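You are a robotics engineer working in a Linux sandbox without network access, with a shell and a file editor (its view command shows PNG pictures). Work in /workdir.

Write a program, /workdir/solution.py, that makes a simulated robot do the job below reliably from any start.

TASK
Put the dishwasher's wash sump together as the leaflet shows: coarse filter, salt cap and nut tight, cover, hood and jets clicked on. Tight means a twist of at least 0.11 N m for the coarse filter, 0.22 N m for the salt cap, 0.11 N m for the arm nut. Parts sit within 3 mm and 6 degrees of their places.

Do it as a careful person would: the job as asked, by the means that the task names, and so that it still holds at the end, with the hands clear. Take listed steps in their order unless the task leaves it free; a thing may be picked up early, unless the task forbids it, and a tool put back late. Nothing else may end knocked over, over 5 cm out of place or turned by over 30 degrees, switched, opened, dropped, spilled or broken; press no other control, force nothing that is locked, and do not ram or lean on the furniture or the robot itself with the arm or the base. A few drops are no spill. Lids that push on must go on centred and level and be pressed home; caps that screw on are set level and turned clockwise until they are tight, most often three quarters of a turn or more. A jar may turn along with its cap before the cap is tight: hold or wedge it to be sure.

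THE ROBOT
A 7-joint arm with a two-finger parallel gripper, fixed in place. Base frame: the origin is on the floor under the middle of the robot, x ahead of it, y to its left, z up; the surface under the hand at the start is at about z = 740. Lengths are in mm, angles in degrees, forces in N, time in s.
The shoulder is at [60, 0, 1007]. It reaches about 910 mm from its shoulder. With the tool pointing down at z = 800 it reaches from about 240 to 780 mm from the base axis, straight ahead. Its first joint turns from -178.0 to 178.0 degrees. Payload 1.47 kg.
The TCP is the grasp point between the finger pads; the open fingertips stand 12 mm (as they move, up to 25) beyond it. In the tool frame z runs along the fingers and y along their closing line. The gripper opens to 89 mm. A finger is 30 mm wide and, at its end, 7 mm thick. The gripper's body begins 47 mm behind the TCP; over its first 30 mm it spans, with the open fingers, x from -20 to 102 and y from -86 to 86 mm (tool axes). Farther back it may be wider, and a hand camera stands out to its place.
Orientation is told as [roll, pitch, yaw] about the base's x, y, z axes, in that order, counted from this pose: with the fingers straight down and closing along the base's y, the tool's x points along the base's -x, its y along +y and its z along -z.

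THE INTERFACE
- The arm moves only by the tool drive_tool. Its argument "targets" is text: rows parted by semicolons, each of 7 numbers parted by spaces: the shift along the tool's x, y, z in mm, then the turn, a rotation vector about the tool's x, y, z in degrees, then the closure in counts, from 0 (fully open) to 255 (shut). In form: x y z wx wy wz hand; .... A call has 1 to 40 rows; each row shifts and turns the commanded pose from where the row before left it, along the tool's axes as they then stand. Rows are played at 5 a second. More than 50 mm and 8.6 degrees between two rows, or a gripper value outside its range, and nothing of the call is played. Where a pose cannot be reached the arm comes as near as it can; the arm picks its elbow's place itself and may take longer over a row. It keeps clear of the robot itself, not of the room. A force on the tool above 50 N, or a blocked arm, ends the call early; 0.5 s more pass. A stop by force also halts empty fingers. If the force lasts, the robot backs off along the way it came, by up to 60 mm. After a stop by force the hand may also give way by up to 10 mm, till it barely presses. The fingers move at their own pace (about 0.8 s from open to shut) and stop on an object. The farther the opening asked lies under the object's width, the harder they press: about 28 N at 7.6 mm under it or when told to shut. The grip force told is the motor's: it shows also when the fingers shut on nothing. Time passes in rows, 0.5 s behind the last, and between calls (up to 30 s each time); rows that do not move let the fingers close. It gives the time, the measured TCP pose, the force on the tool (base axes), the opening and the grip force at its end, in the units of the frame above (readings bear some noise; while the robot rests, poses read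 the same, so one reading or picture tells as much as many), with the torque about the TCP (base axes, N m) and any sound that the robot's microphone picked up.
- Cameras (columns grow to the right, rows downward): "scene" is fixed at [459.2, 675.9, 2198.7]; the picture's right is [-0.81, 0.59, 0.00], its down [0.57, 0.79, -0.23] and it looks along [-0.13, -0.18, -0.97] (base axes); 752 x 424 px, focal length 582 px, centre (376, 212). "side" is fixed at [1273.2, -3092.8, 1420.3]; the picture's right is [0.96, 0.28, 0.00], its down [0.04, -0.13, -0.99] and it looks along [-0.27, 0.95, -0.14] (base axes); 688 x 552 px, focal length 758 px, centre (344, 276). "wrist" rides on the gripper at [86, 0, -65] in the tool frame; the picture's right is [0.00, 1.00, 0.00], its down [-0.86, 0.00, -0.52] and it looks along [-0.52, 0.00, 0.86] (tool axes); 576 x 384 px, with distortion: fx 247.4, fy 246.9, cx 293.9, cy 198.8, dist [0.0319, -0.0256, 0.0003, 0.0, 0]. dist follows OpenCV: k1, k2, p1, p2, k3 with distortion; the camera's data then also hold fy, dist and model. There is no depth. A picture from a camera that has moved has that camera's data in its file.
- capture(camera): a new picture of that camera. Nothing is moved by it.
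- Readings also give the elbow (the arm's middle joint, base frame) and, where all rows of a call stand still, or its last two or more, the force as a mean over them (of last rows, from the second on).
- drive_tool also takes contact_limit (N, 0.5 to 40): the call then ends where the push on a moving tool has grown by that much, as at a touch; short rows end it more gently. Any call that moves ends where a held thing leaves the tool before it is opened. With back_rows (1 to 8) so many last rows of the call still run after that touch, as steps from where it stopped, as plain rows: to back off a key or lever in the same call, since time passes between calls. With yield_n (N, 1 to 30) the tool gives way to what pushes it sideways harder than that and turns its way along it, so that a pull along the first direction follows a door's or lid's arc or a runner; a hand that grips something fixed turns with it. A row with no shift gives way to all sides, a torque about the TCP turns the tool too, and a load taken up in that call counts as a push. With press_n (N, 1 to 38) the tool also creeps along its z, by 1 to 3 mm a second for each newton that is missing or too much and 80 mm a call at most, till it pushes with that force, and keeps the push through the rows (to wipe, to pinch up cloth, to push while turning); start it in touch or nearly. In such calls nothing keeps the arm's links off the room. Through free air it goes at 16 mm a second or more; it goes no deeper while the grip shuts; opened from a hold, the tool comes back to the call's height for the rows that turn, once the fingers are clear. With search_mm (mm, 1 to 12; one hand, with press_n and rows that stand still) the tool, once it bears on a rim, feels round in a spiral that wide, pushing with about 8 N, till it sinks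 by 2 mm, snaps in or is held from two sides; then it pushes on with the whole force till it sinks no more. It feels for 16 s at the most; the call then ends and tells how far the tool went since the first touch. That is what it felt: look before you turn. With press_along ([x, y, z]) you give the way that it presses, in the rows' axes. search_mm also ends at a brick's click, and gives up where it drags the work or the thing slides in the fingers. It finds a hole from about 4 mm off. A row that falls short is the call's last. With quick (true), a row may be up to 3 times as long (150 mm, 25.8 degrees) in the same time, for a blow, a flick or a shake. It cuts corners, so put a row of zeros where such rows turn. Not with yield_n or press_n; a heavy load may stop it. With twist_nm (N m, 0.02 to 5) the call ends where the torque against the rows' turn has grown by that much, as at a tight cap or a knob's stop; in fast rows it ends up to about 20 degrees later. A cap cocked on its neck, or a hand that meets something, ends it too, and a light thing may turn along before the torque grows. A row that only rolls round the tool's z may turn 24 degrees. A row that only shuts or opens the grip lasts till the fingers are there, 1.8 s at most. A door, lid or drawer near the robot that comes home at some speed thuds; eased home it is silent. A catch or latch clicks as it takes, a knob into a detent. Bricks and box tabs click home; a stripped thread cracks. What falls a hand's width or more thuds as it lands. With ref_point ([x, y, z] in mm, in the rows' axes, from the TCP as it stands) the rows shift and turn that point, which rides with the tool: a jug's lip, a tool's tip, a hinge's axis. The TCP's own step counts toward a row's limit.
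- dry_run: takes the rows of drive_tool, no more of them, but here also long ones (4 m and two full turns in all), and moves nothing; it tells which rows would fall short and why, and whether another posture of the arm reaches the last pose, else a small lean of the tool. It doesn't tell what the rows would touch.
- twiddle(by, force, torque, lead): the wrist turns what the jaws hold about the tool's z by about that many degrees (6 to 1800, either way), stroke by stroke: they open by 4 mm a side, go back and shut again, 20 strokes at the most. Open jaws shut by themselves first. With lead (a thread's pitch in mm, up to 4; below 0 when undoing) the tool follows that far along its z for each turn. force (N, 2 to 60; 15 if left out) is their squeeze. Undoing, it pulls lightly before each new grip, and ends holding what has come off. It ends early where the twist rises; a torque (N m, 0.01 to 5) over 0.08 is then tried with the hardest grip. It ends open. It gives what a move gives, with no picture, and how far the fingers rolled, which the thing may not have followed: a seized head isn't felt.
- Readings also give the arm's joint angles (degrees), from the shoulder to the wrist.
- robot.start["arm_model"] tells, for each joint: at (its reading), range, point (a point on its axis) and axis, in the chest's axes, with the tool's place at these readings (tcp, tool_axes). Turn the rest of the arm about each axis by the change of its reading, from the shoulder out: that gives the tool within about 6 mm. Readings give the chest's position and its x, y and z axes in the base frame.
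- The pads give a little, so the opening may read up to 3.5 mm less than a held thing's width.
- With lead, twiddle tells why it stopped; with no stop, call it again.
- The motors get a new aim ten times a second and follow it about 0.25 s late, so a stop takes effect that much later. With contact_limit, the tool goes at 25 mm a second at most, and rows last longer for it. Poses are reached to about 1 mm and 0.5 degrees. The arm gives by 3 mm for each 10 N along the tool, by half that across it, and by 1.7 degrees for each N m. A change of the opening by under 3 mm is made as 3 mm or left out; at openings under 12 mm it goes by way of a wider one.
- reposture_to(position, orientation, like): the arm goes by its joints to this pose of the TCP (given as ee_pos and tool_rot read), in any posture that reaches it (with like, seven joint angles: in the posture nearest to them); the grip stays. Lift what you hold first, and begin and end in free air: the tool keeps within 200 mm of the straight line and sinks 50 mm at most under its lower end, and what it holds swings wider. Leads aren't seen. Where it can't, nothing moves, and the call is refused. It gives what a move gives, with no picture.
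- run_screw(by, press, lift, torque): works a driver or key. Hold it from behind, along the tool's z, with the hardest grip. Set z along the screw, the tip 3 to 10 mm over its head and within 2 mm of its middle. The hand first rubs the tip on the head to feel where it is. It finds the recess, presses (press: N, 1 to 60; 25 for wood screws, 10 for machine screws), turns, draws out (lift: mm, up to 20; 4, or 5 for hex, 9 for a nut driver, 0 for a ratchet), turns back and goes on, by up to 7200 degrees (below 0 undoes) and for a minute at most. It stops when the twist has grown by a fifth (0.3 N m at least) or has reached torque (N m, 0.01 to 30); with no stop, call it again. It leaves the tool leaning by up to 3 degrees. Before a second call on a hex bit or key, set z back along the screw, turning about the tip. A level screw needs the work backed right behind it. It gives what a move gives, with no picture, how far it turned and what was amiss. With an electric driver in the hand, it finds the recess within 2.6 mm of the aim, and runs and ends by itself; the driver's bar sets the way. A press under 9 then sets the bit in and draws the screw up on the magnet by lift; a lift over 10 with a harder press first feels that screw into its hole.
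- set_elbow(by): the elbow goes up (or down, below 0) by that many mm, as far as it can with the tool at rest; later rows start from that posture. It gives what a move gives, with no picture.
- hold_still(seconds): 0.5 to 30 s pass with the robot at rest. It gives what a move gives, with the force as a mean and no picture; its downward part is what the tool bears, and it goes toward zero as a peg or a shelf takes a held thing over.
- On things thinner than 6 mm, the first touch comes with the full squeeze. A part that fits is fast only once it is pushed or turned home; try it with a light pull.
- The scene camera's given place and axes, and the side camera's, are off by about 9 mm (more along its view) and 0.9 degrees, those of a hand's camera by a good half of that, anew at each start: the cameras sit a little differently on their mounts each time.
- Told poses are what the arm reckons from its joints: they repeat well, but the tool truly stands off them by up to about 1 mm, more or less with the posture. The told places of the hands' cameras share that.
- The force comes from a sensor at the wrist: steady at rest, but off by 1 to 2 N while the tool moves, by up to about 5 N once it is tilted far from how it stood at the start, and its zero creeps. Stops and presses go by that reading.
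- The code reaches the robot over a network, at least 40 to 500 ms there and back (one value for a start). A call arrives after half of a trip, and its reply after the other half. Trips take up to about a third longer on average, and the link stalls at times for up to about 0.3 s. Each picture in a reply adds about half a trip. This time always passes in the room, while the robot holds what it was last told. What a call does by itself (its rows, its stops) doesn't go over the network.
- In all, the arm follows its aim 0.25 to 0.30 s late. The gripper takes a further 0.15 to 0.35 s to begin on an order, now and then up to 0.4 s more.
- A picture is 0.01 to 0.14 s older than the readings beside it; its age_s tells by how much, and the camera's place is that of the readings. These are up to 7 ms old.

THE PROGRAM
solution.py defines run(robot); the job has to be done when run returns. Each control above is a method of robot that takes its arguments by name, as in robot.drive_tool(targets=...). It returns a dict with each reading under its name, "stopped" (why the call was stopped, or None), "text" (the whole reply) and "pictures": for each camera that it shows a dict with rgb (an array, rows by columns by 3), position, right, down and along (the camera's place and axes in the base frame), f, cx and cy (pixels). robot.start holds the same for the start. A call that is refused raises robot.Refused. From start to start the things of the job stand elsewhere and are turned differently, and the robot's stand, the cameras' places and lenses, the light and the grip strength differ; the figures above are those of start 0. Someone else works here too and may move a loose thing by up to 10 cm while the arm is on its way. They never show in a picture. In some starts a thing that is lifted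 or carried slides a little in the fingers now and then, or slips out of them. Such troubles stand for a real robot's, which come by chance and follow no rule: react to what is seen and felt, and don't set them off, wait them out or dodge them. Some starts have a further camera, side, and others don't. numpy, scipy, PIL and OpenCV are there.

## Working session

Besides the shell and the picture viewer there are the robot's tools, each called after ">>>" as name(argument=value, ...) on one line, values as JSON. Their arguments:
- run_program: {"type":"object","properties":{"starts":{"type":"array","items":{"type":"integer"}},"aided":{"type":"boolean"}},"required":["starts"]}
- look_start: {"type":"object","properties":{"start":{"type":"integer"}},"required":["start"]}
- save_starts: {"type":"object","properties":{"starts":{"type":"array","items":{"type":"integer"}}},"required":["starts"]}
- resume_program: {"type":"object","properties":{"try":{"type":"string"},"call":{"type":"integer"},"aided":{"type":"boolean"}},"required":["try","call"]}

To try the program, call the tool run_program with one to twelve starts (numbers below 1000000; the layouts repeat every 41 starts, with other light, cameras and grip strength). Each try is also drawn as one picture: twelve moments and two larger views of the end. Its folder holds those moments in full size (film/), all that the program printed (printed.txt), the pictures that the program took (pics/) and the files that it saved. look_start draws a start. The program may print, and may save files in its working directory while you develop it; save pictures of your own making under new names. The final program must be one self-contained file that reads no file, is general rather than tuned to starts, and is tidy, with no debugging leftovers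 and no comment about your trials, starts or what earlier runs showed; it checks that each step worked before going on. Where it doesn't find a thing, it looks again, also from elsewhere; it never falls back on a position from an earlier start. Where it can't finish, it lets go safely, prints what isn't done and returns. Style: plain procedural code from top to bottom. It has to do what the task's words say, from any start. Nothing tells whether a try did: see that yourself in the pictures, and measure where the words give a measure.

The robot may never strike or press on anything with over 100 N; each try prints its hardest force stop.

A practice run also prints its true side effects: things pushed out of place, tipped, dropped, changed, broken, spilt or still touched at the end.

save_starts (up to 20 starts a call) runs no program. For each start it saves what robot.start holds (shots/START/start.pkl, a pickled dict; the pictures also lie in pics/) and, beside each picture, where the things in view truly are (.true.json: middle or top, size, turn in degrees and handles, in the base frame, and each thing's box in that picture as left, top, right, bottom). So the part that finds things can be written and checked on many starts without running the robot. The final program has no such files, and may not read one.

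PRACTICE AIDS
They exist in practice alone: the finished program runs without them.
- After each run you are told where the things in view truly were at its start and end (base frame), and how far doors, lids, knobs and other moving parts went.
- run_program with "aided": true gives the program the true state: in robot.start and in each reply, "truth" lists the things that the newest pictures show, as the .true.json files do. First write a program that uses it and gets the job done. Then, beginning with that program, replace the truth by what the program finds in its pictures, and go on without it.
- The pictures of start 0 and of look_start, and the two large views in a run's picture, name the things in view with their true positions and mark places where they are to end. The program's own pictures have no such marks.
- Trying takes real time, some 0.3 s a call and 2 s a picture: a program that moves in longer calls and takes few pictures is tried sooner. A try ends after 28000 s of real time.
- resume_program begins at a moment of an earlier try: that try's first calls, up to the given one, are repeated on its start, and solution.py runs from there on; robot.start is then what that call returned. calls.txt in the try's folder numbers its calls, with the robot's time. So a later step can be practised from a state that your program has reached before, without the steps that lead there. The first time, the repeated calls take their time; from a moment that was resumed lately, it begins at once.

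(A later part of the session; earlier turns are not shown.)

```bash
cd /workdir/src; cat g_plan.py g_zhunt.py
```

```text
# ---------------------------------------------------------------- keeping clear of things

def column(x, y, radius, top):
    """Points on the side and the top of an upright cylinder that stands on the table."""
    count = max(8, int(radius))
    rings = [circle(radius, z, count)[0] for z in np.arange(top, W.sump[2], -10.0)]
    rings += [circle(r, top, count)[0] for r in np.arange(radius - 8, 0, -8.0)]
    return np.concatenate(rings) + [x, y, 0]


def block(u0, u1, v0, v1, top, spacing=10.0):
    """Points on a block that stands on the table, square to the sump."""
    u, v, z = np.meshgrid(*(np.linspace(a, b, int(abs(b - a) / spacing) + 2) for a, b in ((u0, u1), (v0, v1), (0, top))))
    skin = (u == u0) | (u == u1) | (v == v0) | (v == v1) | (z == top)
    return on_sump(u[skin], v[skin], z[skin])


def points_of(thing):
    """Points on the outside of a part."""
    radius, height = size_of(thing.kind)
    corners = [corner for corner in PROFILES[thing.kind] if corner[0] > 0]
    corners += [(r, (z + z2) / 2) for (r, z), (r2, z2) in zip(corners, corners[1:]) if z2 - z > 12]
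    points = [circle(r, z, max(8, int(r)))[0] for r, z in corners] + [circle(radius / 2, height, 6)[0]]
    if thing.kind == "impeller":
        points.append(circle(16, 14, 16)[0])
    if thing.kind == "spray arm":
        points += [[[x, side * (20.5 - 0.064 * abs(x)), z] for x in np.linspace(-145, 145, 37)
                    for side in (-1, 1) for z in (0, 16)], [[x, 0, 24] for x in PEGS]]
    return thing.foot + np.concatenate(points) @ thing.axes.T


def room_points():
    """The sump, the leaflet, the wall and the neighbouring kit."""
    shapes = [("bowl", 50, 43), ("pump", 27, 33), ("valve", 14, 31), ("salt", 27, 43),
              ("tower", 13.5, 84), ("tower", 7, 105), ("tower", 4.5, 118)]
    points = [column(*on_sump(*BOSSES[name][:2])[:2], radius, W.sump[2] + top) for name, radius, top in shapes]
    points += [block(-75.5, 75.5, -110.5, 110.5, 12, 7), block(33, 57, -132, 132, 8), block(-700, 300, 390, 391, 560, 25),
               block(-66, 142, -490, -372, 30, 14), block(-54, 94, -478, -384, 80, 14), block(-54, 94, -465, -395, 113, 14), block(-190, -105, -450, -366, 20, 14)]
    u, v, turn = W.leaflet
    along, up, back = np.meshgrid(np.linspace(-212, 212, 36), np.linspace(0, 265, 24), [0, 0.5, 1])
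    keep = (back == 0) | (abs(along) == 212)
    depth = 0.51 * up + back * (193 - 0.728 * up)
    points.append(on_sump(u, v) + depth[keep, None] * direction(W.sump[3] + turn)
                  + along[keep, None] * direction(W.sump[3] + turn + 90) + up[keep, None] * UP)
    return np.concatenate(points + [W.rest])


def obstacles(but=None):
    return np.concatenate([room_points()] + [points_of(thing) for thing in W.loose + W.fitted if thing is not but])


def hand_boxes(opening):
    """The hand as boxes in the tool's frame, on the +y side: lowest and highest corners."""
    y, tip = opening / 2, tip_length(opening)
    return np.array([[[-15.5, y, tip - 41], [15.5, y + 7.5, tip]],
                     [[-9, y, tip - 41], [9, y + 14, tip - 9]],
                     [[-17, y, tip - 60], [17, y + 24, tip - 41]],
                     [[-20, 0, -77], [20, y + 42, tip - 55]],
                     [[-20, 0, -110], [102, 52, -47]],
                     [[-48, 0, -260], [48, 62, -77]],
                     [[-70, 0, -320], [70, 70, -200]]])


def clearance(points, position, axes, openings):
    """The least distance between the hand, at any of these openings, and the points."""
    local = (points - position) @ axes
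    local[:, 1] = abs(local[:, 1])
    local = local[(local[:, 0] > -90) & (local[:, 0] < 125) & (local[:, 1] < 110) & (local[:, 2] < 50)]
    boxes = np.concatenate([hand_boxes(opening) for opening in openings])
    outside = np.maximum(boxes[:, None, 0] - local, local - boxes[:, None, 1])
    return (np.linalg.norm(np.maximum(outside, 0), axis=2) + np.minimum(outside.max(2), 0)).min(initial=20.0)


def carried(position=None, axes=None):
    """The held part as it stands with the tool in that pose (or in its present one)."""
    position, axes = measured_pose() if position is None else (position, axes)
    return make_thing(W.held.kind, position + axes @ W.held.foot, axes @ W.held.axes)


def hand_depth(axes, opening):
    """How far the hand reaches under the TCP."""
    tip = tip_length(opening)
    return -(np.array([[-15.5, 0, tip], [15.5, 0, tip], [102, 0, -47], [-20, 0, tip - 55], [-48, 0, -77]]) @ axes[2]).min()


def part_depth(held, axes):
    """How far a held part reaches under the TCP."""
    return -(points_of(held) @ axes[2]).min()


def depth_under_tcp(axes):
    return max(hand_depth(axes, W.reading["width"]), part_depth(W.held, axes) if W.held else 0)


def room_on_way(poses, points, opening):
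    """The least clearance of the hand and of what it holds along these poses, up to 10 mm."""
    points = points[points[:, 2] > min(position[2] - depth_under_tcp(axes) for position, axes in poses[::4]) - 15]
    room = min(clearance(points, *pose, [opening]) for pose in poses)
    if W.held:
        swept = np.concatenate([position + points_of(W.held) @ axes.T for position, axes in poses])
        room = min(room, cKDTree(points).query(swept, distance_upper_bound=20)[0].min())
    return min(room, 10) - 8 * (not all(in_reach(*pose, spare=0) for pose in poses[::2]))


def lifted(position, heading, lean, level):
    """The pose straight over this one at that height, or as near under it as the arm gets."""
    for height in np.arange(level, position[2], -10.0):
        if height < position[2] + 60 or in_reach(np.array([*position[:2], height]), tool_axes(heading, lean), 3):
            return np.array([*position[:2], height]), heading, lean
    return position, heading, lean


def stops_between(start, end, level, detour):
    """The corners of a way at that height or over it; a detour turns the hand in the middle of the arm's reach."""
    start, end = lifted(*start, level), lifted(*end, level)
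    if not detour:
        return [start, end]
    angle = bearing((start[0] + end[0]) / 2)
    place = SHOULDER + 400 * direction(angle) + (max(start[0][2], end[0][2], level) - SHOULDER[2]) * UP
    return [start, *((place, heading + angle - bearing(position), lean) for position, heading, lean in (start, end)), end]


def plan_way(position, heading, lean, opening):
    """The corners of the lowest way to a pose that clears everything, or None."""
    start, points = (W.position, *heading_and_lean(W.axes)), obstacles()
    floor = W.sump[2] + CARRY_HEIGHT + max(depth_under_tcp(W.axes), depth_under_tcp(tool_axes(heading, lean)))
    room, best = min(1, room_on_way([(W.position, W.axes)], points, opening) - 1), None
    for detour in (False, True):
        for level in floor + np.arange(0, 200, 15.0):
            stops = stops_between(start, (position, heading, lean), level, detour)
            found = room_on_way([pose for here, there in zip(stops, stops[1:]) for pose in path_from(*here, *there, 12)],
                                points, opening)
            if found > room + 0.5:
                room, best = found, stops
            if room > 9:
                break
        if room > 6:
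            break
    if room < 8 or detour: note("NARROW WAY", room, detour, best is None)
    return best


def travel(position, heading, lean, opening=None):
    """Go up, across and down to a pose."""
    end = (np.array(position, float), heading, lean)
    stops = plan_way(*end, opening or W.reading["width"])
    if stops is None:
        raise NoWay("there is no clear way for the hand")
    if stops[0][0][2] > W.position[2] + 1:
        go(path_from(W.position, *stops[0][1:], *stops[0], 25))
    if opening is not None:
        W.closure = counts(opening)
    for here, there in zip(stops, stops[1:]):
        poses = path_from(*here, *there, 40)
        leg = int(np.ceil(len(poses) / (1 + abs(bearing(here[0]) - bearing(there[0])) // 35)))
        for first in range(0, len(poses), leg):
            go(poses[first:first + leg])
            raise_elbow()
    if W.position[2] > end[0][2] + 1:
        go(path_from(*stops[-1], *end, 25))


def go(poses):
    """Drive through free air, where any stop is a mishap."""
    for _ in range(3):
        stopped = drive(poses)
        if stopped:
            raise Mishap("the arm was stopped: " + stopped)
        if np.linalg.norm(measured_pose()[0] - W.position) < 6:
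            return
        note("SHORT", (measured_pose()[0] - W.position).round(1), W.reading["joint angles"])
        goal = W.position, *heading_and_lean(W.axes)
        W.position, W.axes = measured_pose()
        poses = path_from(W.position, *heading_and_lean(W.axes), *goal, 15)
    raise Mishap("the arm fell short of its pose")


def pose_margin(points, position, axes, openings):
    """The room round the hand on its way down to a pose; below zero where it cannot get there."""
    if not all(in_reach(position + rise * UP, axes) for rise in (0, 70)):
        return -99.0
    return min(clearance(points, position + rise * UP, axes, openings) for rise in (0, 30, 60))


def withdraw():
    """Rise over the work and take up a well-bent posture."""
    heading = bearing(W.sump)
    position = SHOULDER + 400 * direction(heading) + 20 * UP
    try:
        travel(position, heading, 0)
    finally:
        if W.position[2] > W.sump[2] + 180:
            reposture(position, tool_axes(heading))

# ---------------------------------------------------------------- finding a part that was moved or dropped

def covered(view, things):
    """The pixels that these things take up in a view."""
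    mask = np.zeros(view.clear.shape, np.uint8)
    for thing in things:
        if thing.kind in SEALS:
            ring = thing.foot + circle(size_of(thing.kind)[0] - 2, 2, 24)[0] @ thing.axes.T
            cv2.polylines(mask, [np.round(project(view, ring)).astype(np.int32)], True, 1, 4)
        else:
            cv2.fillConvexPoly(mask, cv2.convexHull(np.round(project(view, points_of(thing))).astype(np.int32)), 1)
    return cv2.dilate(mask, np.ones((5, 5), np.uint8))


def edge_strength(view):
    return np.sqrt((view.gx ** 2 + view.gy ** 2).mean(2))


def evidence(kind, view, before):
    """For each pixel, whether it shows the part: an edge that is new, near its colour, and on no other part."""
    table = on_sump(*np.mgrid[-200:201:40, -360:361:40].reshape(2, -1))
    table = table[inside(view, table)]
    warp = cv2.findHomography(project(before, table), project(view, table))[0]
    old = np.where(before.clear > 0, edge_strength(before) * (1 - covered(before, W.first_stock)), 9)
    old = cv2.warpPerspective(cv2.dilate(old, np.ones((3, 3), np.uint8)), warp, old.shape[::-1], borderValue=9)
    strength = edge_strength(view)
    found = np.clip(2 * (strength - 1.5 * old - np.median(strength)), 0, 1) * view.clear
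    found *= 0.2 + cv2.dilate(likeness(kind, view.tints[..., :3], 1.5), np.ones((5, 5), np.uint8))
    found *= 1 - 0.85 * covered(view, W.loose + W.fitted)
    return cv2.GaussianBlur(np.dstack([found, view.clear]), (0, 0), 2 + 0.5 * size_of(kind)[0])


def likely_places(kind, views, count):
    """Where the part's middle may be, by all the views together."""
    radius, height = size_of(kind)
    span = np.hypot(radius, height / 2)
    places = on_sump(*np.mgrid[-212:290:4, -420:346:4, min(radius, height / 2):125:6].reshape(3, -1))
    gap = cKDTree(obstacles()).query(places, distance_upper_bound=span + 3)[0]
    places = places[((places[:, 2] < W.sump[2] + span) | (gap < span + 3)) & (gap > min(radius, height / 2) - 4)]
    padded = np.concatenate([places, places[:-len(places) % 1000]]).reshape(-1, 1000, 3)
    total = sum(sample(evidence(kind, view, before), project(view, padded)) * inside(view, padded)[..., None]
                for view, before in zip(views, W.first_views)).reshape(-1, 2)[:len(places)]
    scores, found = total[:, 0] / (total[:, 1] + 0.7), []
    for _ in range(count):
        found.append(places[scores.argmax()])
        note("  likely", in_sump(found[-1]).round(), round(scores.max(), 3), miss(make_thing(kind, found[-1] - height / 2 * UP)))
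        scores[np.linalg.norm(places[:, :2] - found[-1][:2], axis=1) < span + 10] = 0
    return found


def inside(view, points):
    size = np.array(view.rgb.shape[1::-1])
    return (abs(project(view, points) - size / 2) < size / 2).all(-1)


def look_round(place, count=3):
    """Close views of a place from different sides."""
    points, poses = obstacles(), []
    points = points[np.linalg.norm(points[:, :2] - place[:2], axis=1) < 400]
    tree = cKDTree(points)
    for heading in bearing(place) + np.arange(-150, 151, 30.0):
        for lean in (-10, 5, 20, 35):
            for distance in (185, 215, 250):
                position, axes = pose_to_see(place, distance, heading, lean), tool_axes(heading, lean)
                if (position[2] - hand_depth(axes, 40) > W.sump[2] + CARRY_HEIGHT
                        and pose_margin(points, position, axes, [FULL_OPENING]) > 12):
                    sight = axes @ [0.518, 0, -0.856]
                    hidden = tree.query(place + np.arange(24, 130, 4.0)[:, None] * sight)[0].min() < 7
                    poses.append((sight, 0.002 * distance + hidden, (position, heading, lean)))
                    break
    chosen = []
    for _ in range(min(count, len(poses))):
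        chosen.append(max(poses, key=lambda pose: min([np.linalg.norm(pose[0] - other[0]) for other in chosen],
                                                      default=-pose[0][2]) - pose[1]))
    views = []
    for _, _, pose in sorted(chosen, key=lambda entry: entry[2][1]):
        try:
            travel(*pose, FULL_OPENING)
        except NoWay:
            continue
        views.append(add_tints(look(), W.table))
    return views


def softened(view, width):
    return SimpleNamespace(**{**vars(view), "edges": cv2.GaussianBlur(view.edges, (0, 0), width)})


def all_attitudes(kind):
    """Turns that point a round part's axis in all directions, about 12 degrees apart."""
    return [turned(swing) @ turned(tilt, [0, 1, 0]) for tilt in np.arange(0, 91 if kind in REVERSIBLE else 181, 11.25)
            for swing in np.linspace(0, 360, 1 + int(30 * np.sin(np.radians(tilt))), endpoint=False)]


def settle(thing, views):
    """Fit all of a thing's pose, and make it exact where it evidently stands on the table."""
    refine(thing, views, np.eye(3), np.eye(3) if thing.kind == "spray arm" else thing.axes.T[:2], (5, 4, 3, 2, 1.5))
    if thing.kind in REVERSIBLE and tilt_of(thing) > 90:
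        thing = flipped(thing)
    low = points_of(thing)[:, 2].min() - W.sump[2]
    if low < 3.5:
        if abs(thing.axes[2, 2]) > np.cos(np.radians(7 if thing.kind in SEALS else 12)):
            level = np.sign(thing.axes[2, 2]) * UP
            thing = swung(thing, Rotation.align_vectors([level], [thing.axes[:, 2]])[0].as_matrix())
        thing.foot = thing.foot + (W.sump[2] - points_of(thing)[:, 2].min()) * UP
    refine(thing, views, np.eye(3)[:2], [UP] if thing.kind == "spray arm" or 1 < tilt_of(thing) < 179 else [])
    thing.score *= colour_score(thing, views)[0] ** 0.1
    return thing


def match_any_way(kind, place, views):
    """The pose of a round part near a place, whichever way it lies."""
    step = 1.8 + 0.09 * size_of(kind)[0]
    soft, shifts = [softened(view, 0.8 * step) for view in views], grid_of(*((way, 4 * step, step) for way in np.eye(3)))
    upright, rough = make_thing(kind, place - size_of(kind)[1] / 2 * UP), []
    for attitude in all_attitudes(kind):
        thing = swung(upright, attitude)
        above = points_of(thing)[:, 2].min() + shifts[:, 2] > W.sump[2] - 1 - step
        if above.any():
            rough.append(best_match([thing], soft, shifts[above]))
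    rough = sorted(rough, key=lambda thing: -thing.score)[:14]
    soft = [softened(view, 1.2) for view in views]
    fits = [settle(best_match([thing], soft, shifts / 4), views) for thing in rough]
    best = max(fits, key=lambda thing: thing.score, default=None)
    if best and kind not in REVERSIBLE:
        other = settle(best_match([flipped(best)], soft, shifts / 3), views)
        note("  flip %.2f %.2f" % (best.score, other.score))
        best = max(best, other, key=lambda thing: thing.score)
    return best


def inspect(kind, place):
    """Look at a place from close by; returns the part as it lies there, or None."""
    views = look_round(place)
    thing = match_any_way(kind, place, views) if views else None
    if thing: note("inspect", kind, in_sump(middle(thing)).round(), "tilt %.0f score %.2f" % (tilt_of(thing), thing.score), miss(thing))
    return thing if thing and thing.score > 0.36 and not mistaken(thing) else None


def hunt_arm(views):
    """The spray arm, on the table or across other things."""
    places = on_sump(*np.mgrid[-200:241:40, -340:341:40].reshape(2, -1))
    for arm in candidates("spray arm", (0, 15, 30, 45, 60), places, views, 10)[:2]:
        close = views_of(arm.foot, views, 60) + look_round(middle(arm))
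        pitches = [swung(arm, turned(pitch, arm.axes[:, 1])) for pitch in np.arange(-30, 31, 2.0)]
        arm = best_match(pitches, [softened(view, 1.5) for view in close], grid_of(*((way, 8, 2) for way in np.eye(3))))
        arm = turn_arm(settle(arm, close), close, [0])
        note("inspect arm", in_sump(middle(arm)).round(), "tilt %.0f score %.2f" % (tilt_of(arm), arm.score), miss(arm))
        if arm.score > 0.28:
            return arm
    return None


def hunt(kind, views, first):
    """Look closely at three places where a part seems to be, from that one of the likeliest on; returns it, or None."""
    if kind == "spray arm":
        return hunt_arm(views)
    found = []
    for place in likely_places(kind, views, first + 3)[first:]:
        found += filter(None, [inspect(kind, place)])
        if found and found[-1].score > 0.4:
            break
    return max(found, key=lambda thing: thing.score, default=None)


def still_there(thing, views):
    near = views_of(middle(thing), views)
    return not near or best_match([thing], near, level_shifts(2, 1)).score > (0.15 if thing.kind == "impeller" else 0.25)


def missing_kinds():
    missing = list(PROFILES) + 2 * ["spray jet"]
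    for thing in W.loose + W.fitted:
        missing.remove(thing.kind)
    return missing


def look_again(needed):
    """Check that the loose parts lie where they did, and find those that do not; the needed kind must turn up."""
    views = survey()
    W.loose = [thing for thing in W.loose if still_there(thing, views)]
    note("missing", missing_kinds(), W.tumbled)
    moved = [kind for kind in missing_kinds() if kind not in W.tumbled]
    W.loose += find_parts(views, moved)
    W.tumbled.update(moved)
    for first, shift in ((0, -35), (3, 30)):
        for kind in missing_kinds():
            if not first or kind == needed:
                W.loose += filter(None, [hunt(kind, views, first)])
        if not any(thing.kind == needed for thing in W.loose):
            W.loose += find_parts(survey(shift), [needed], 0.3)
        if any(thing.kind == needed for thing in W.loose):
            return
    raise NotFound("the %s was not found" % needed)
```

```bash
cd /workdir/src; cat i_steps.py z_run.py dev.py zz_dev.py; cat ../e33.py
```

```text
# ---------------------------------------------------------------- fitting the parts

def hover_over(foot, heading, rim):
    """Carry the held part to just over its place, clear of a rim at that height; returns the view from there."""
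    lean = np.clip(upright_lean(W.held), SEAL_LEAN - 12, SEAL_LEAN + 12) if W.held.kind in SEALS else 0.0
    travel(tcp_for(np.array([*foot[:2], W.sump[2] + rim + 14]), tool_axes(heading, lean)), heading, lean)
    return check_grip()


def foot_height():
    return in_sump(carried().foot)[2]


def line_up(foot, entry):
    """Bring the held part to just over the height where it enters its place, and centre it there."""
    goal = tcp_for(np.array([*foot[:2], W.sump[2] + entry + 3]), W.axes)
    move([*goal[:2], W.position[2]])
    lower(goal[2], 3, 3)
    correct_pose(0.35)


def insert(foot, entry, depth):
    """Lower the held part till its foot is at that depth, feeling for the way in if it lands on a rim."""
    line_up(foot, entry)
    lower(W.position[2] - foot_height() + depth - 2.5)
    note("inserted to", round(foot_height(), 1), "of", depth, force())
    if foot_height() > depth + 2:
        drive(3 * [(W.position, W.axes)], press_n=9, search_mm=3)
        note("SEARCH", W.reading["stopped"], W.reading["ee_pos"], force())
        W.position, W.axes = measured_pose()
        lower(W.position[2] - foot_height() + depth - 2.5)
        note("inserted to", round(foot_height(), 1), "of", depth, force())
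    if foot_height() > depth + 2:
        raise Mishap("the %s does not go in" % W.held.kind)


def push(lowest, limit):
    """Press down step by step till something snaps; the TCP stays over that height and under that force."""
    start, base = W.position, force()[2]
    inward = -direction(bearing(start))
    for depth in np.arange(1.5, 27, 1.5):
        drive([(start - depth * UP + 0.2 * depth * inward, W.axes)] * 2)
        say("%.1f:%.0f" % (W.reading["ee_pos"][2] - lowest, force()[2]), end=" ")
        if "snap" in W.heard or force()[2] - base > limit or W.reading["ee_pos"][2] < lowest or W.reading["stopped"]:
            break
    move([*start[:2], W.reading["ee_pos"][2]], step=3)
    return "snap" in W.heard


def press_home(thing):
    """Click a part on with the shut fingertips."""
    top = thing.foot[2] + size_of(thing.kind)[1] + tip_length(0)
    move([*thing.foot[:2], max(top + 14, W.position[2])])
    set_opening(0)
    lower(top - 2)
    snapped = push(top - 2, 33)
    move(W.position + 20 * UP)
    return snapped


def twist():
    return W.reading["torque"][2]


def screw(foot, first, last, pitch, torque):
    """Turn the held part clockwise in strokes between two headings till it takes that torque; returns the turn."""
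    kind, total, snug = W.held.kind, 0.0, False
    lowest = foot[2] + GRIPS[kind][1] + tip_length(GRIPS[kind][0])
    height, base = W.position[2], twist()
    for _ in range(30):
        position = W.position
        if snug:
            for turn in np.arange(1.5, min(first - last, 60), 1.5):
                drive([(position, tool_axes(first - turn))] * 2)
                say("%.2f" % (twist() - base), end=" ")
                if twist() - base > torque:
                    return total + turn
            snug = False
        else:
            far = height - lowest > pitch * (first - last + 250) / 360
            turns = np.linspace(0, first - last, int((first - last) / (20 if far else 8)) + 2)
            snug = bool(drive([(position - (0.8 + pitch * (40 if far else turn) / 360) * UP, tool_axes(first - turn))
                               for turn in turns], twist_nm=0.6 * torque))
            turn = wrap(first - bearing(foot)) - wrap(heading_and_lean(W.axes)[0] - bearing(foot))
        total += turn
        say("|%d F%.0f,%.0f T%.2f" % (total, np.hypot(*force()[:2]), force()[2], twist() - base), end=" ")
        height = max(lowest, height - pitch * turn / 360)
        held, W.held = W.held, None
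        set_opening(GRIPS[kind][0] + 8)
        heading = first - turn
        move([*foot[:2], height], heading, 0)
        drive([(W.position, tool_axes(h)) for h in np.linspace(heading, first, int(turn / 22) + 2)[1:]] + [(W.position, tool_axes(first))])
        base = twist()
        if abs(set_opening(0) - GRIPS[kind][0]) > 3:
            set_opening(GRIPS[kind][0] + 8)
            raise Mishap("the %s came off its thread" % kind)
        W.held = held
    raise Mishap("the %s does not get tight" % kind)


def shows_in_place(thing, views, shown_from):
    """Whether the part shows in its place, rather than higher or not at all."""
    seen = make_thing(thing.kind, thing.foot, thing.axes)
    seen.shown = lambda points: points[:, 2] > shown_from
    shifts = grid_of((np.eye(3)[0], 0.7, 0.7), (np.eye(3)[1], 0.7, 0.7), (UP, 12, 0.5)) + 9 * UP
    scores = edge_score(seen, views, shifts)
    low = shifts[:, 2] < 2.6
    note("SITS", thing.kind, "score %.2f against %.2f" % (scores[low].max(), scores[~low].max()), miss(thing))
    return scores[low].max() > max(0.2, scores[~low].max())


def confirm(thing, shown_from=-1.0):
    """Make sure that a part sits in its place, if need be by looks from other sides."""
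    views = [look()]
    if not (shows_in_place(thing, views, shown_from)
            or shows_in_place(thing, views + look_round(middle(thing)), shown_from)):
        W.tumbled.add(thing.kind)
        raise Mishap("the %s does not sit in its place" % thing.kind)


def seat(kind, boss, height):
    return make_thing(kind, on_sump(*BOSSES[boss][:2], height), turned(W.sump[3] + 90))


def back_off(thing, gap=None):
    """Let go of the fitted part and rise till it is in full view."""
    let_go(size_of(thing.kind)[1] - GRIPS[thing.kind][1] + 22, gap)


def drop_in(kind, boss, height, heading, rim, entry, shown_from):
    """Fit a part that only has to be lowered into its place."""
    thing = seat(kind, boss, height)
    fetch(kind)
    if kind == "spray arm":
        heading = 90 if W.held.axes[0, 0] > 0 else -90
    hover_over(thing.foot, W.sump[3] + heading, rim)
    insert(thing.foot, entry, height)
    back_off(thing)
    if kind == "bearing ring":
        move(W.position + 15 * UP)
    confirm(thing, shown_from)
    return thing


def click_on(kind, boss, height, heading):
    """Fit a part that is pushed on till it snaps."""
    thing = seat(kind, boss, height)
    fetch(kind)
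    hover_over(thing.foot, W.sump[3] + heading, 46)
    W.heard = ""
    insert(thing.foot, BOSSES[boss][2], height + 1.5)
    snapped = "snap" in W.heard or push(W.position[2] - 3.5, 27)
    back_off(thing)
    if not (snapped or press_home(thing)):
        raise Mishap("the %s does not click on" % kind)
    confirm(thing)
    return thing


def screw_on(kind, boss, height, first, last, rim, start, pitch, torque):
    """Fit a part that is set on its thread and turned tight."""
    thing = seat(kind, boss, height)
    fetch(kind)
    hover_over(thing.foot, W.sump[3] + first, rim)
    insert(thing.foot, rim, start)
    total = screw(thing.foot, W.sump[3] + first, W.sump[3] + last, pitch, torque)
    note("tight after", total)
    back_off(thing)
    confirm(thing, 30 if kind == "coarse filter" else -1)
    return thing


def seal_lies(thing):
    """Look whether all of a seal that shows is down on its seat."""
    view = add_tints(look(), W.table)
    _, warmth, green = COLOURS[thing.kind]
    rubber = (view.tints[..., 2] / green > 0.45) & (view.tints[..., 1] * warmth > 0)
    radius = size_of(thing.kind)[0] - 2
    scale = view.focal[0] / np.linalg.norm(camera(view)[1] - thing.foot)
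    around, seated = np.zeros((2, *rubber.shape), np.uint8)
    outside = np.concatenate([circle(radius + 14, z, 24)[0] for z in (-8, 28)])
    cv2.fillConvexPoly(around, cv2.convexHull(np.round(project(view, thing.foot + outside)).astype(np.int32)), 1)
    ring = np.round(project(view, thing.foot + circle(radius, 1.8, 48)[0])).astype(np.int32)
    cv2.polylines(seated, [ring], True, 1, int(9 * scale))
    down, astray = (rubber & (seated > 0)).sum() / scale ** 2, (rubber & (around > seated)).sum() / scale ** 2
    note("SEAL down %.0f astray %.0f" % (down, astray), miss(thing))
    return down > 250 and astray < 0.08 * down


def centre_seal(thing, boss):
    """Bring the held seal down over its boss, till the picture shows it centred with a finger on the rim."""
    rim = BOSSES[boss][2]
    line_up(thing.foot, rim + 6)
    top = W.position[2]
    lower(top - 14, 3)
    low = W.position[2] + 0.7
    for _ in range(6):
        move([*W.position[:2], low + 5], step=5)
        move([*W.position[:2], low], step=2.5)
        error = (find_rim(boss, check_grip()) - carried().foot) * [1, 1, 0]
        note("seal off by", error.round(2), "down %.1f" % (top - low))
        if np.linalg.norm(error) < 0.35:
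            return
        move([*W.position[:2], low + 3], step=3)
        move(W.position + 0.8 * error)


def comb(thing, boss):
    """Wipe a seal that hangs on the rim outward with a finger on either side, and push it down."""
    gap = 2 * PROFILES[thing.kind][0][0] + 2
    rim = W.sump[2] + BOSSES[boss][2] + tip_length(gap - 10)
    set_opening(gap - 10)
    correct_pose(0.4)
    lower(rim + 10, 3, 4)
    lower(rim - 2, 3)
    note("comb at", W.position[2] - rim)
    set_opening(gap)
    lower(thing.foot[2] + 3.6 + tip_length(gap), 6)
    note("comb", W.position[2] - thing.foot[2] - 3.6 - tip_length(gap))
    move([*thing.foot[:2], rim + 30], step=12)


def seal_is_on(thing, boss, helping):
    """Look from two sides whether a seal lies on its seat, helping it down if it does not."""
    for heading in (-65, -120, -45) if boss == "salt" else (-125, 140):
        travel([*thing.foot[:2], W.sump[2] + BOSSES[boss][2] + 54], W.sump[3] + heading, 0, 60)
        if seal_lies(thing):
            return True
        if helping:
            comb(thing, boss)
            if seal_lies(thing):
                return True
    return False


def lay_seal(kind, boss, height):
    """Let a soft seal fall round its boss."""
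    thing = seat(kind, boss, height)
    fallen = [other for other in W.loose if other.kind == kind and np.linalg.norm(other.foot[:2] - thing.foot[:2]) < 4]
    if fallen and seal_is_on(thing, boss, True):
        W.loose = [other for other in W.loose if other.kind != kind]
        return thing
    fetch(kind)
    hover_over(thing.foot, W.sump[3] + SEALS[kind], 46)
    centre_seal(thing, boss)
    let_go(25, 11)
    if not seal_is_on(thing, boss, True):
        raise Mishap("the %s does not lie on its seat" % kind)
    return thing


def measure_arm(arm, view):
    """See how far the spray arm has turned on its tower."""
    choices = [make_thing(arm.kind, arm.foot, turned(angle) @ arm.axes) for angle in np.arange(-30, 30.1, 0.5)]
    best = refine(max(choices, key=lambda choice: edge_score(choice, [view])[0]), [view], [], [UP])
    arm.axes = best.axes
    note("arm yaw", round(azimuth(arm.axes[:, 0]) - W.sump[3], 1), round(best.score, 2), miss(arm))


def fit_arm(kind, *details):
    """Put the spray arm on, after moving the nut and the jets that it would keep the hand from."""
    blades = [points_of(seat(kind, "tower", 88))]
    for thing in [thing for thing in W.loose if thing.kind in ("arm nut", "spray jet")]:
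        if not is_upright(thing) or plan_grasp(thing, blades, easy=True) is None:
            pick_up(thing)
            set_aside(blades)
    arm = drop_in(kind, *details)
    view = look()
    measure_arm(arm, view)
    if peg_evidence(arm, [view]) < 0:
        note("ARM REVERSED")
        arm.axes = arm.axes @ turned(180)
    return arm


def click_jet(kind, peg):
    """Push a jet on to a peg of the spray arm; one that has not snapped is tried with a light pull."""
    arm = next(thing for thing in W.fitted if thing.kind == "spray arm")
    fetch(kind)
    for _ in range(3):
        measure_arm(arm, hover_over(arm.foot + peg * arm.axes[:, 0], azimuth(-peg * arm.axes[:, 0]), 125))
        thing = make_thing(kind, arm.foot + peg * arm.axes[:, 0] + 16 * UP)
        W.heard = ""
        insert(thing.foot, 112, 105)
        if "snap" in W.heard or push(W.position[2] - 12, 20) or lower(W.position[2] + 20, 5):
            back_off(thing)
            return thing
        note("JET AGAIN")
    raise Mishap("a jet does not click on")


STEPS = [
    (drop_in, "fine filter", "bowl", 12, 115, 46, 24, 28),
    (drop_in, "filter plate", "bowl", 39, 115, 58, 44, 4),
    (screw_on, "coarse filter", "bowl", 22, 120, -120, 58, 26.7, 4.8, 0.18),
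    (drop_in, "check valve", "valve", 12, -110, 44, 32, 19),
    (drop_in, "impeller", "pump", 12, -120, 44, 34, 21),
    (lay_seal, "pump seal", "pump", 22),
    (click_on, "valve hood", "valve", 21, -110),
    (click_on, "pump cover", "pump", 26, -125),
    (lay_seal, "salt seal", "salt", 26),
    (screw_on, "salt cap", "salt", 30, -45, -128, 46, 36.8, 3.2, 0.33),
    (drop_in, "bearing ring", "tower", 84, 0, 118, 106, -1),
    (fit_arm, "spray arm", "tower", 88, 90, 118, 106, -1),
    (screw_on, "arm nut", "tower", 107, 130, -130, 118, 113.9, 1.2, 0.18),
    (click_jet, "spray jet", PEGS[0]),
    (click_jet, "spray jet", PEGS[1]),
    (click_jet, "spray jet", PEGS[2]),
]


# ---------------------------------------------------------------- the job

def get_clear():
    """After a mishap: take up the pose that the arm truly has, and rise off the work."""
    W.position, W.axes = measured_pose()
    drive(6 * [(W.position, W.axes)])
    if W.position[2] < W.sump[2] + 170:
        lower(W.position[2] + 30, 15, 5)


def recover(kind):
    """Get the hand free and learn where the parts are."""
    get_clear()
    if W.held:
        set_aside(firm=False)
    else:
        withdraw()
        look_again(kind)


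def carry_out(fit, kind, *details):
    """Do one step of the leaflet, with further tries after mishaps."""
    W.tag = kind
    for attempt in range(TRIES):
        try:
            if attempt:
                recover(kind)
            W.fitted.append(fit(kind, *details))
            return
        except (Mishap, W.robot.Refused) as mishap:
            note("LOST", mishap)
            if isinstance(mishap, NotFound) or attempt == TRIES - 1:
                raise


def finish():
    """Put down what is still in the hand, and leave the hand clear of the work."""
    for attempt in range(3):
        try:
            if attempt:
                get_clear()
            if W.held and attempt == 2:
                lower(W.sump[2] + depth_under_tcp(W.axes), 3, 4)
                let_go(40)
            elif W.held:
                set_aside(firm=False)
            withdraw()
            return
        except (Mishap, W.robot.Refused):
            continue


def run(robot):
    vars(W).update(robot=robot, reading=robot.start, closure=0, mount=np.zeros(6), sump=None, held=None, heard="",
                   loose=[], fitted=[], tumbled=set(), blocked=[], rest=np.zeros((0, 3)), leaflet=(140, 20, 0))
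    W.position, W.axes = measured_pose()
    try:
        measure_sump(find_sump())
        take_stock()
        for step in STEPS:
            carry_out(*step)
    except (Mishap, robot.Refused) as failure:
        print("Stopped: %s. Not fitted: %s." % (failure, ", ".join(step[1] for step in STEPS[len(W.fitted):])))
    if W.sump is not None:
        finish()

import pickle
LOG = []
np.set_printoptions(suppress=True, legacy='1.25')
NOTES=[]
def say(*a,end='\n'): NOTES.append(' '.join(map(str,a))+end)
def note(*a):
    say('[%.0f]' % W.reading['clock'], *a)
    if a[0] in ('LOST','FAILED'): print(NOTES[-1][:110].strip())
def miss(thing):
    T=[t for t in getattr(W,'truth',None) or [] if t['name'].replace('pump imp','imp')==thing.kind]
    if not T: return ''
    t=min(T,key=lambda t:np.linalg.norm(t['centre']-middle(thing)))
    c=middle(thing)+(3*UP if thing.kind=='spray arm' else 0)
    return 'TRUE%s t%s'%((np.array(t['centre'])-c).round(1),t['tilt'])+(' y%.0f'%wrap(t['yaw']+180-W.sump[3]) if thing.kind=='spray arm' else '')
def look():
    r = W.robot.capture(camera="wrist")
    v = make_view(r["pictures"]["wrist"])
    W.truth = r.get('truth')
    p=dict(r["pictures"]["wrist"]); p['rgb']=cv2.imencode('.png',p['rgb'])[1]
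    import sys, copy
    LOG.append(dict(picture=p, reading={k:W.reading[k] for k in ('ee_pos','tool_rot','width','clock','joint angles')}, truth=r.get('truth'), tag=getattr(W,'tag','')+' '+sys._getframe(1).f_code.co_name,
        state=copy.deepcopy({k:[SimpleNamespace(kind=t.kind,foot=t.foot,axes=t.axes) for t in x] if k in ('loose','fitted') else x for k,x in vars(W).items() if k not in ('robot','reading','truth','first_views')})))
    v.index = len(LOG)-1
    return v
def dump(**kw):
    open('notes.txt','w').write(''.join(NOTES))
    pickle.dump(dict(log=LOG, mount=W.mount, sump=getattr(W,'sump',None), **kw), open('log.pkl','wb'))
def begin(robot):
    W.robot, W.reading, W.closure, W.mount, W.tag = robot, robot.start, 0, np.zeros(6), ''
    W.position, W.axes = measured_pose()
    LOG.clear(); NOTES.clear()


true_run = run
def run(robot):
    LOG.clear(); NOTES.clear(); W.tag = ''
    try:
        true_run(robot)
        note("END", len(W.fitted)); look()
    except Exception:
        import traceback
        say(traceback.format_exc()); print("CRASH", traceback.format_exc()[-200:])
    finally:
        dump()

true_go = go
def go(poses):
    lateral = np.linalg.norm((poses[-1][0] - W.position)[:2]) > 30
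    if W.held and getattr(W, 'drop', None) is not None and (lateral or (W.drop < 0.3 and poses[-1][0][2] > W.position[2] + 30)):
        k = len(poses) - 1 if not lateral else int(max(0, W.drop - 0.3) / 0.7 * max(0, len(poses) - 2)); W.drop = None
        poses = poses[:k + 3] + 2 * poses[:k + 3][-1:]
        rows = []
        for i, (position, axes) in enumerate(poses):
            shift = W.axes.T @ (position - W.position); turn = Rotation.from_matrix(W.axes.T @ axes).as_rotvec(degrees=True)
            rows.append(" ".join("%.3f" % x for x in [*shift, *turn]) + " %d" % (counts(W.grip_width + 12) if i >= k else 255))
            W.position, W.axes = position, axes
        W.reading = W.robot.drive_tool(targets="; ".join(rows))
        W.position, W.axes = measured_pose()
        note("DROPPED", W.held.kind, in_sump(W.position).round())
        held, W.held = W.held, None
        set_opening(W.grip_width + 14); W.held = held
        set_opening(0)
    return true_go(poses)
true_carry = carry_out
def carry_out(fit, kind, *details):
    W.drop = RNG().uniform(0, 1) if RNG().uniform() < SHARE else None
    dropped, t0 = W.drop is not None, W.reading['clock']
    try:
        true_carry(fit, kind, *details)
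        if dropped: note("RECOVERED", kind, round(W.reading['clock'] - t0)); print("OK", kind, round(W.reading['clock'] - t0))
    except (Mishap, W.robot.Refused):
        note("FAILED", kind)
        if W.held: raise
        withdraw()
        if kind in missing_kinds(): W.fitted.append(make_thing(kind, on_sump(-400, 0, -300)))
        if kind in ("spray arm",): raise
def RNG():
    if not hasattr(W, 'rng') or W.rng_for is not W.robot.start["joint angles"]:
        W.rng_for = W.robot.start["joint angles"]; W.rng = np.random.default_rng(int(abs(sum(W.rng_for)) * 10) + SALT)
    return W.rng
true_note = note
def note(*a):
    if a[0] == "LOST": say('[%.0f]' % W.reading['clock'], *a)
    else: true_note(*a)
TRIES = 7
SALT, SHARE, STEPS = 1, 0.7, STEPS[:6]
```

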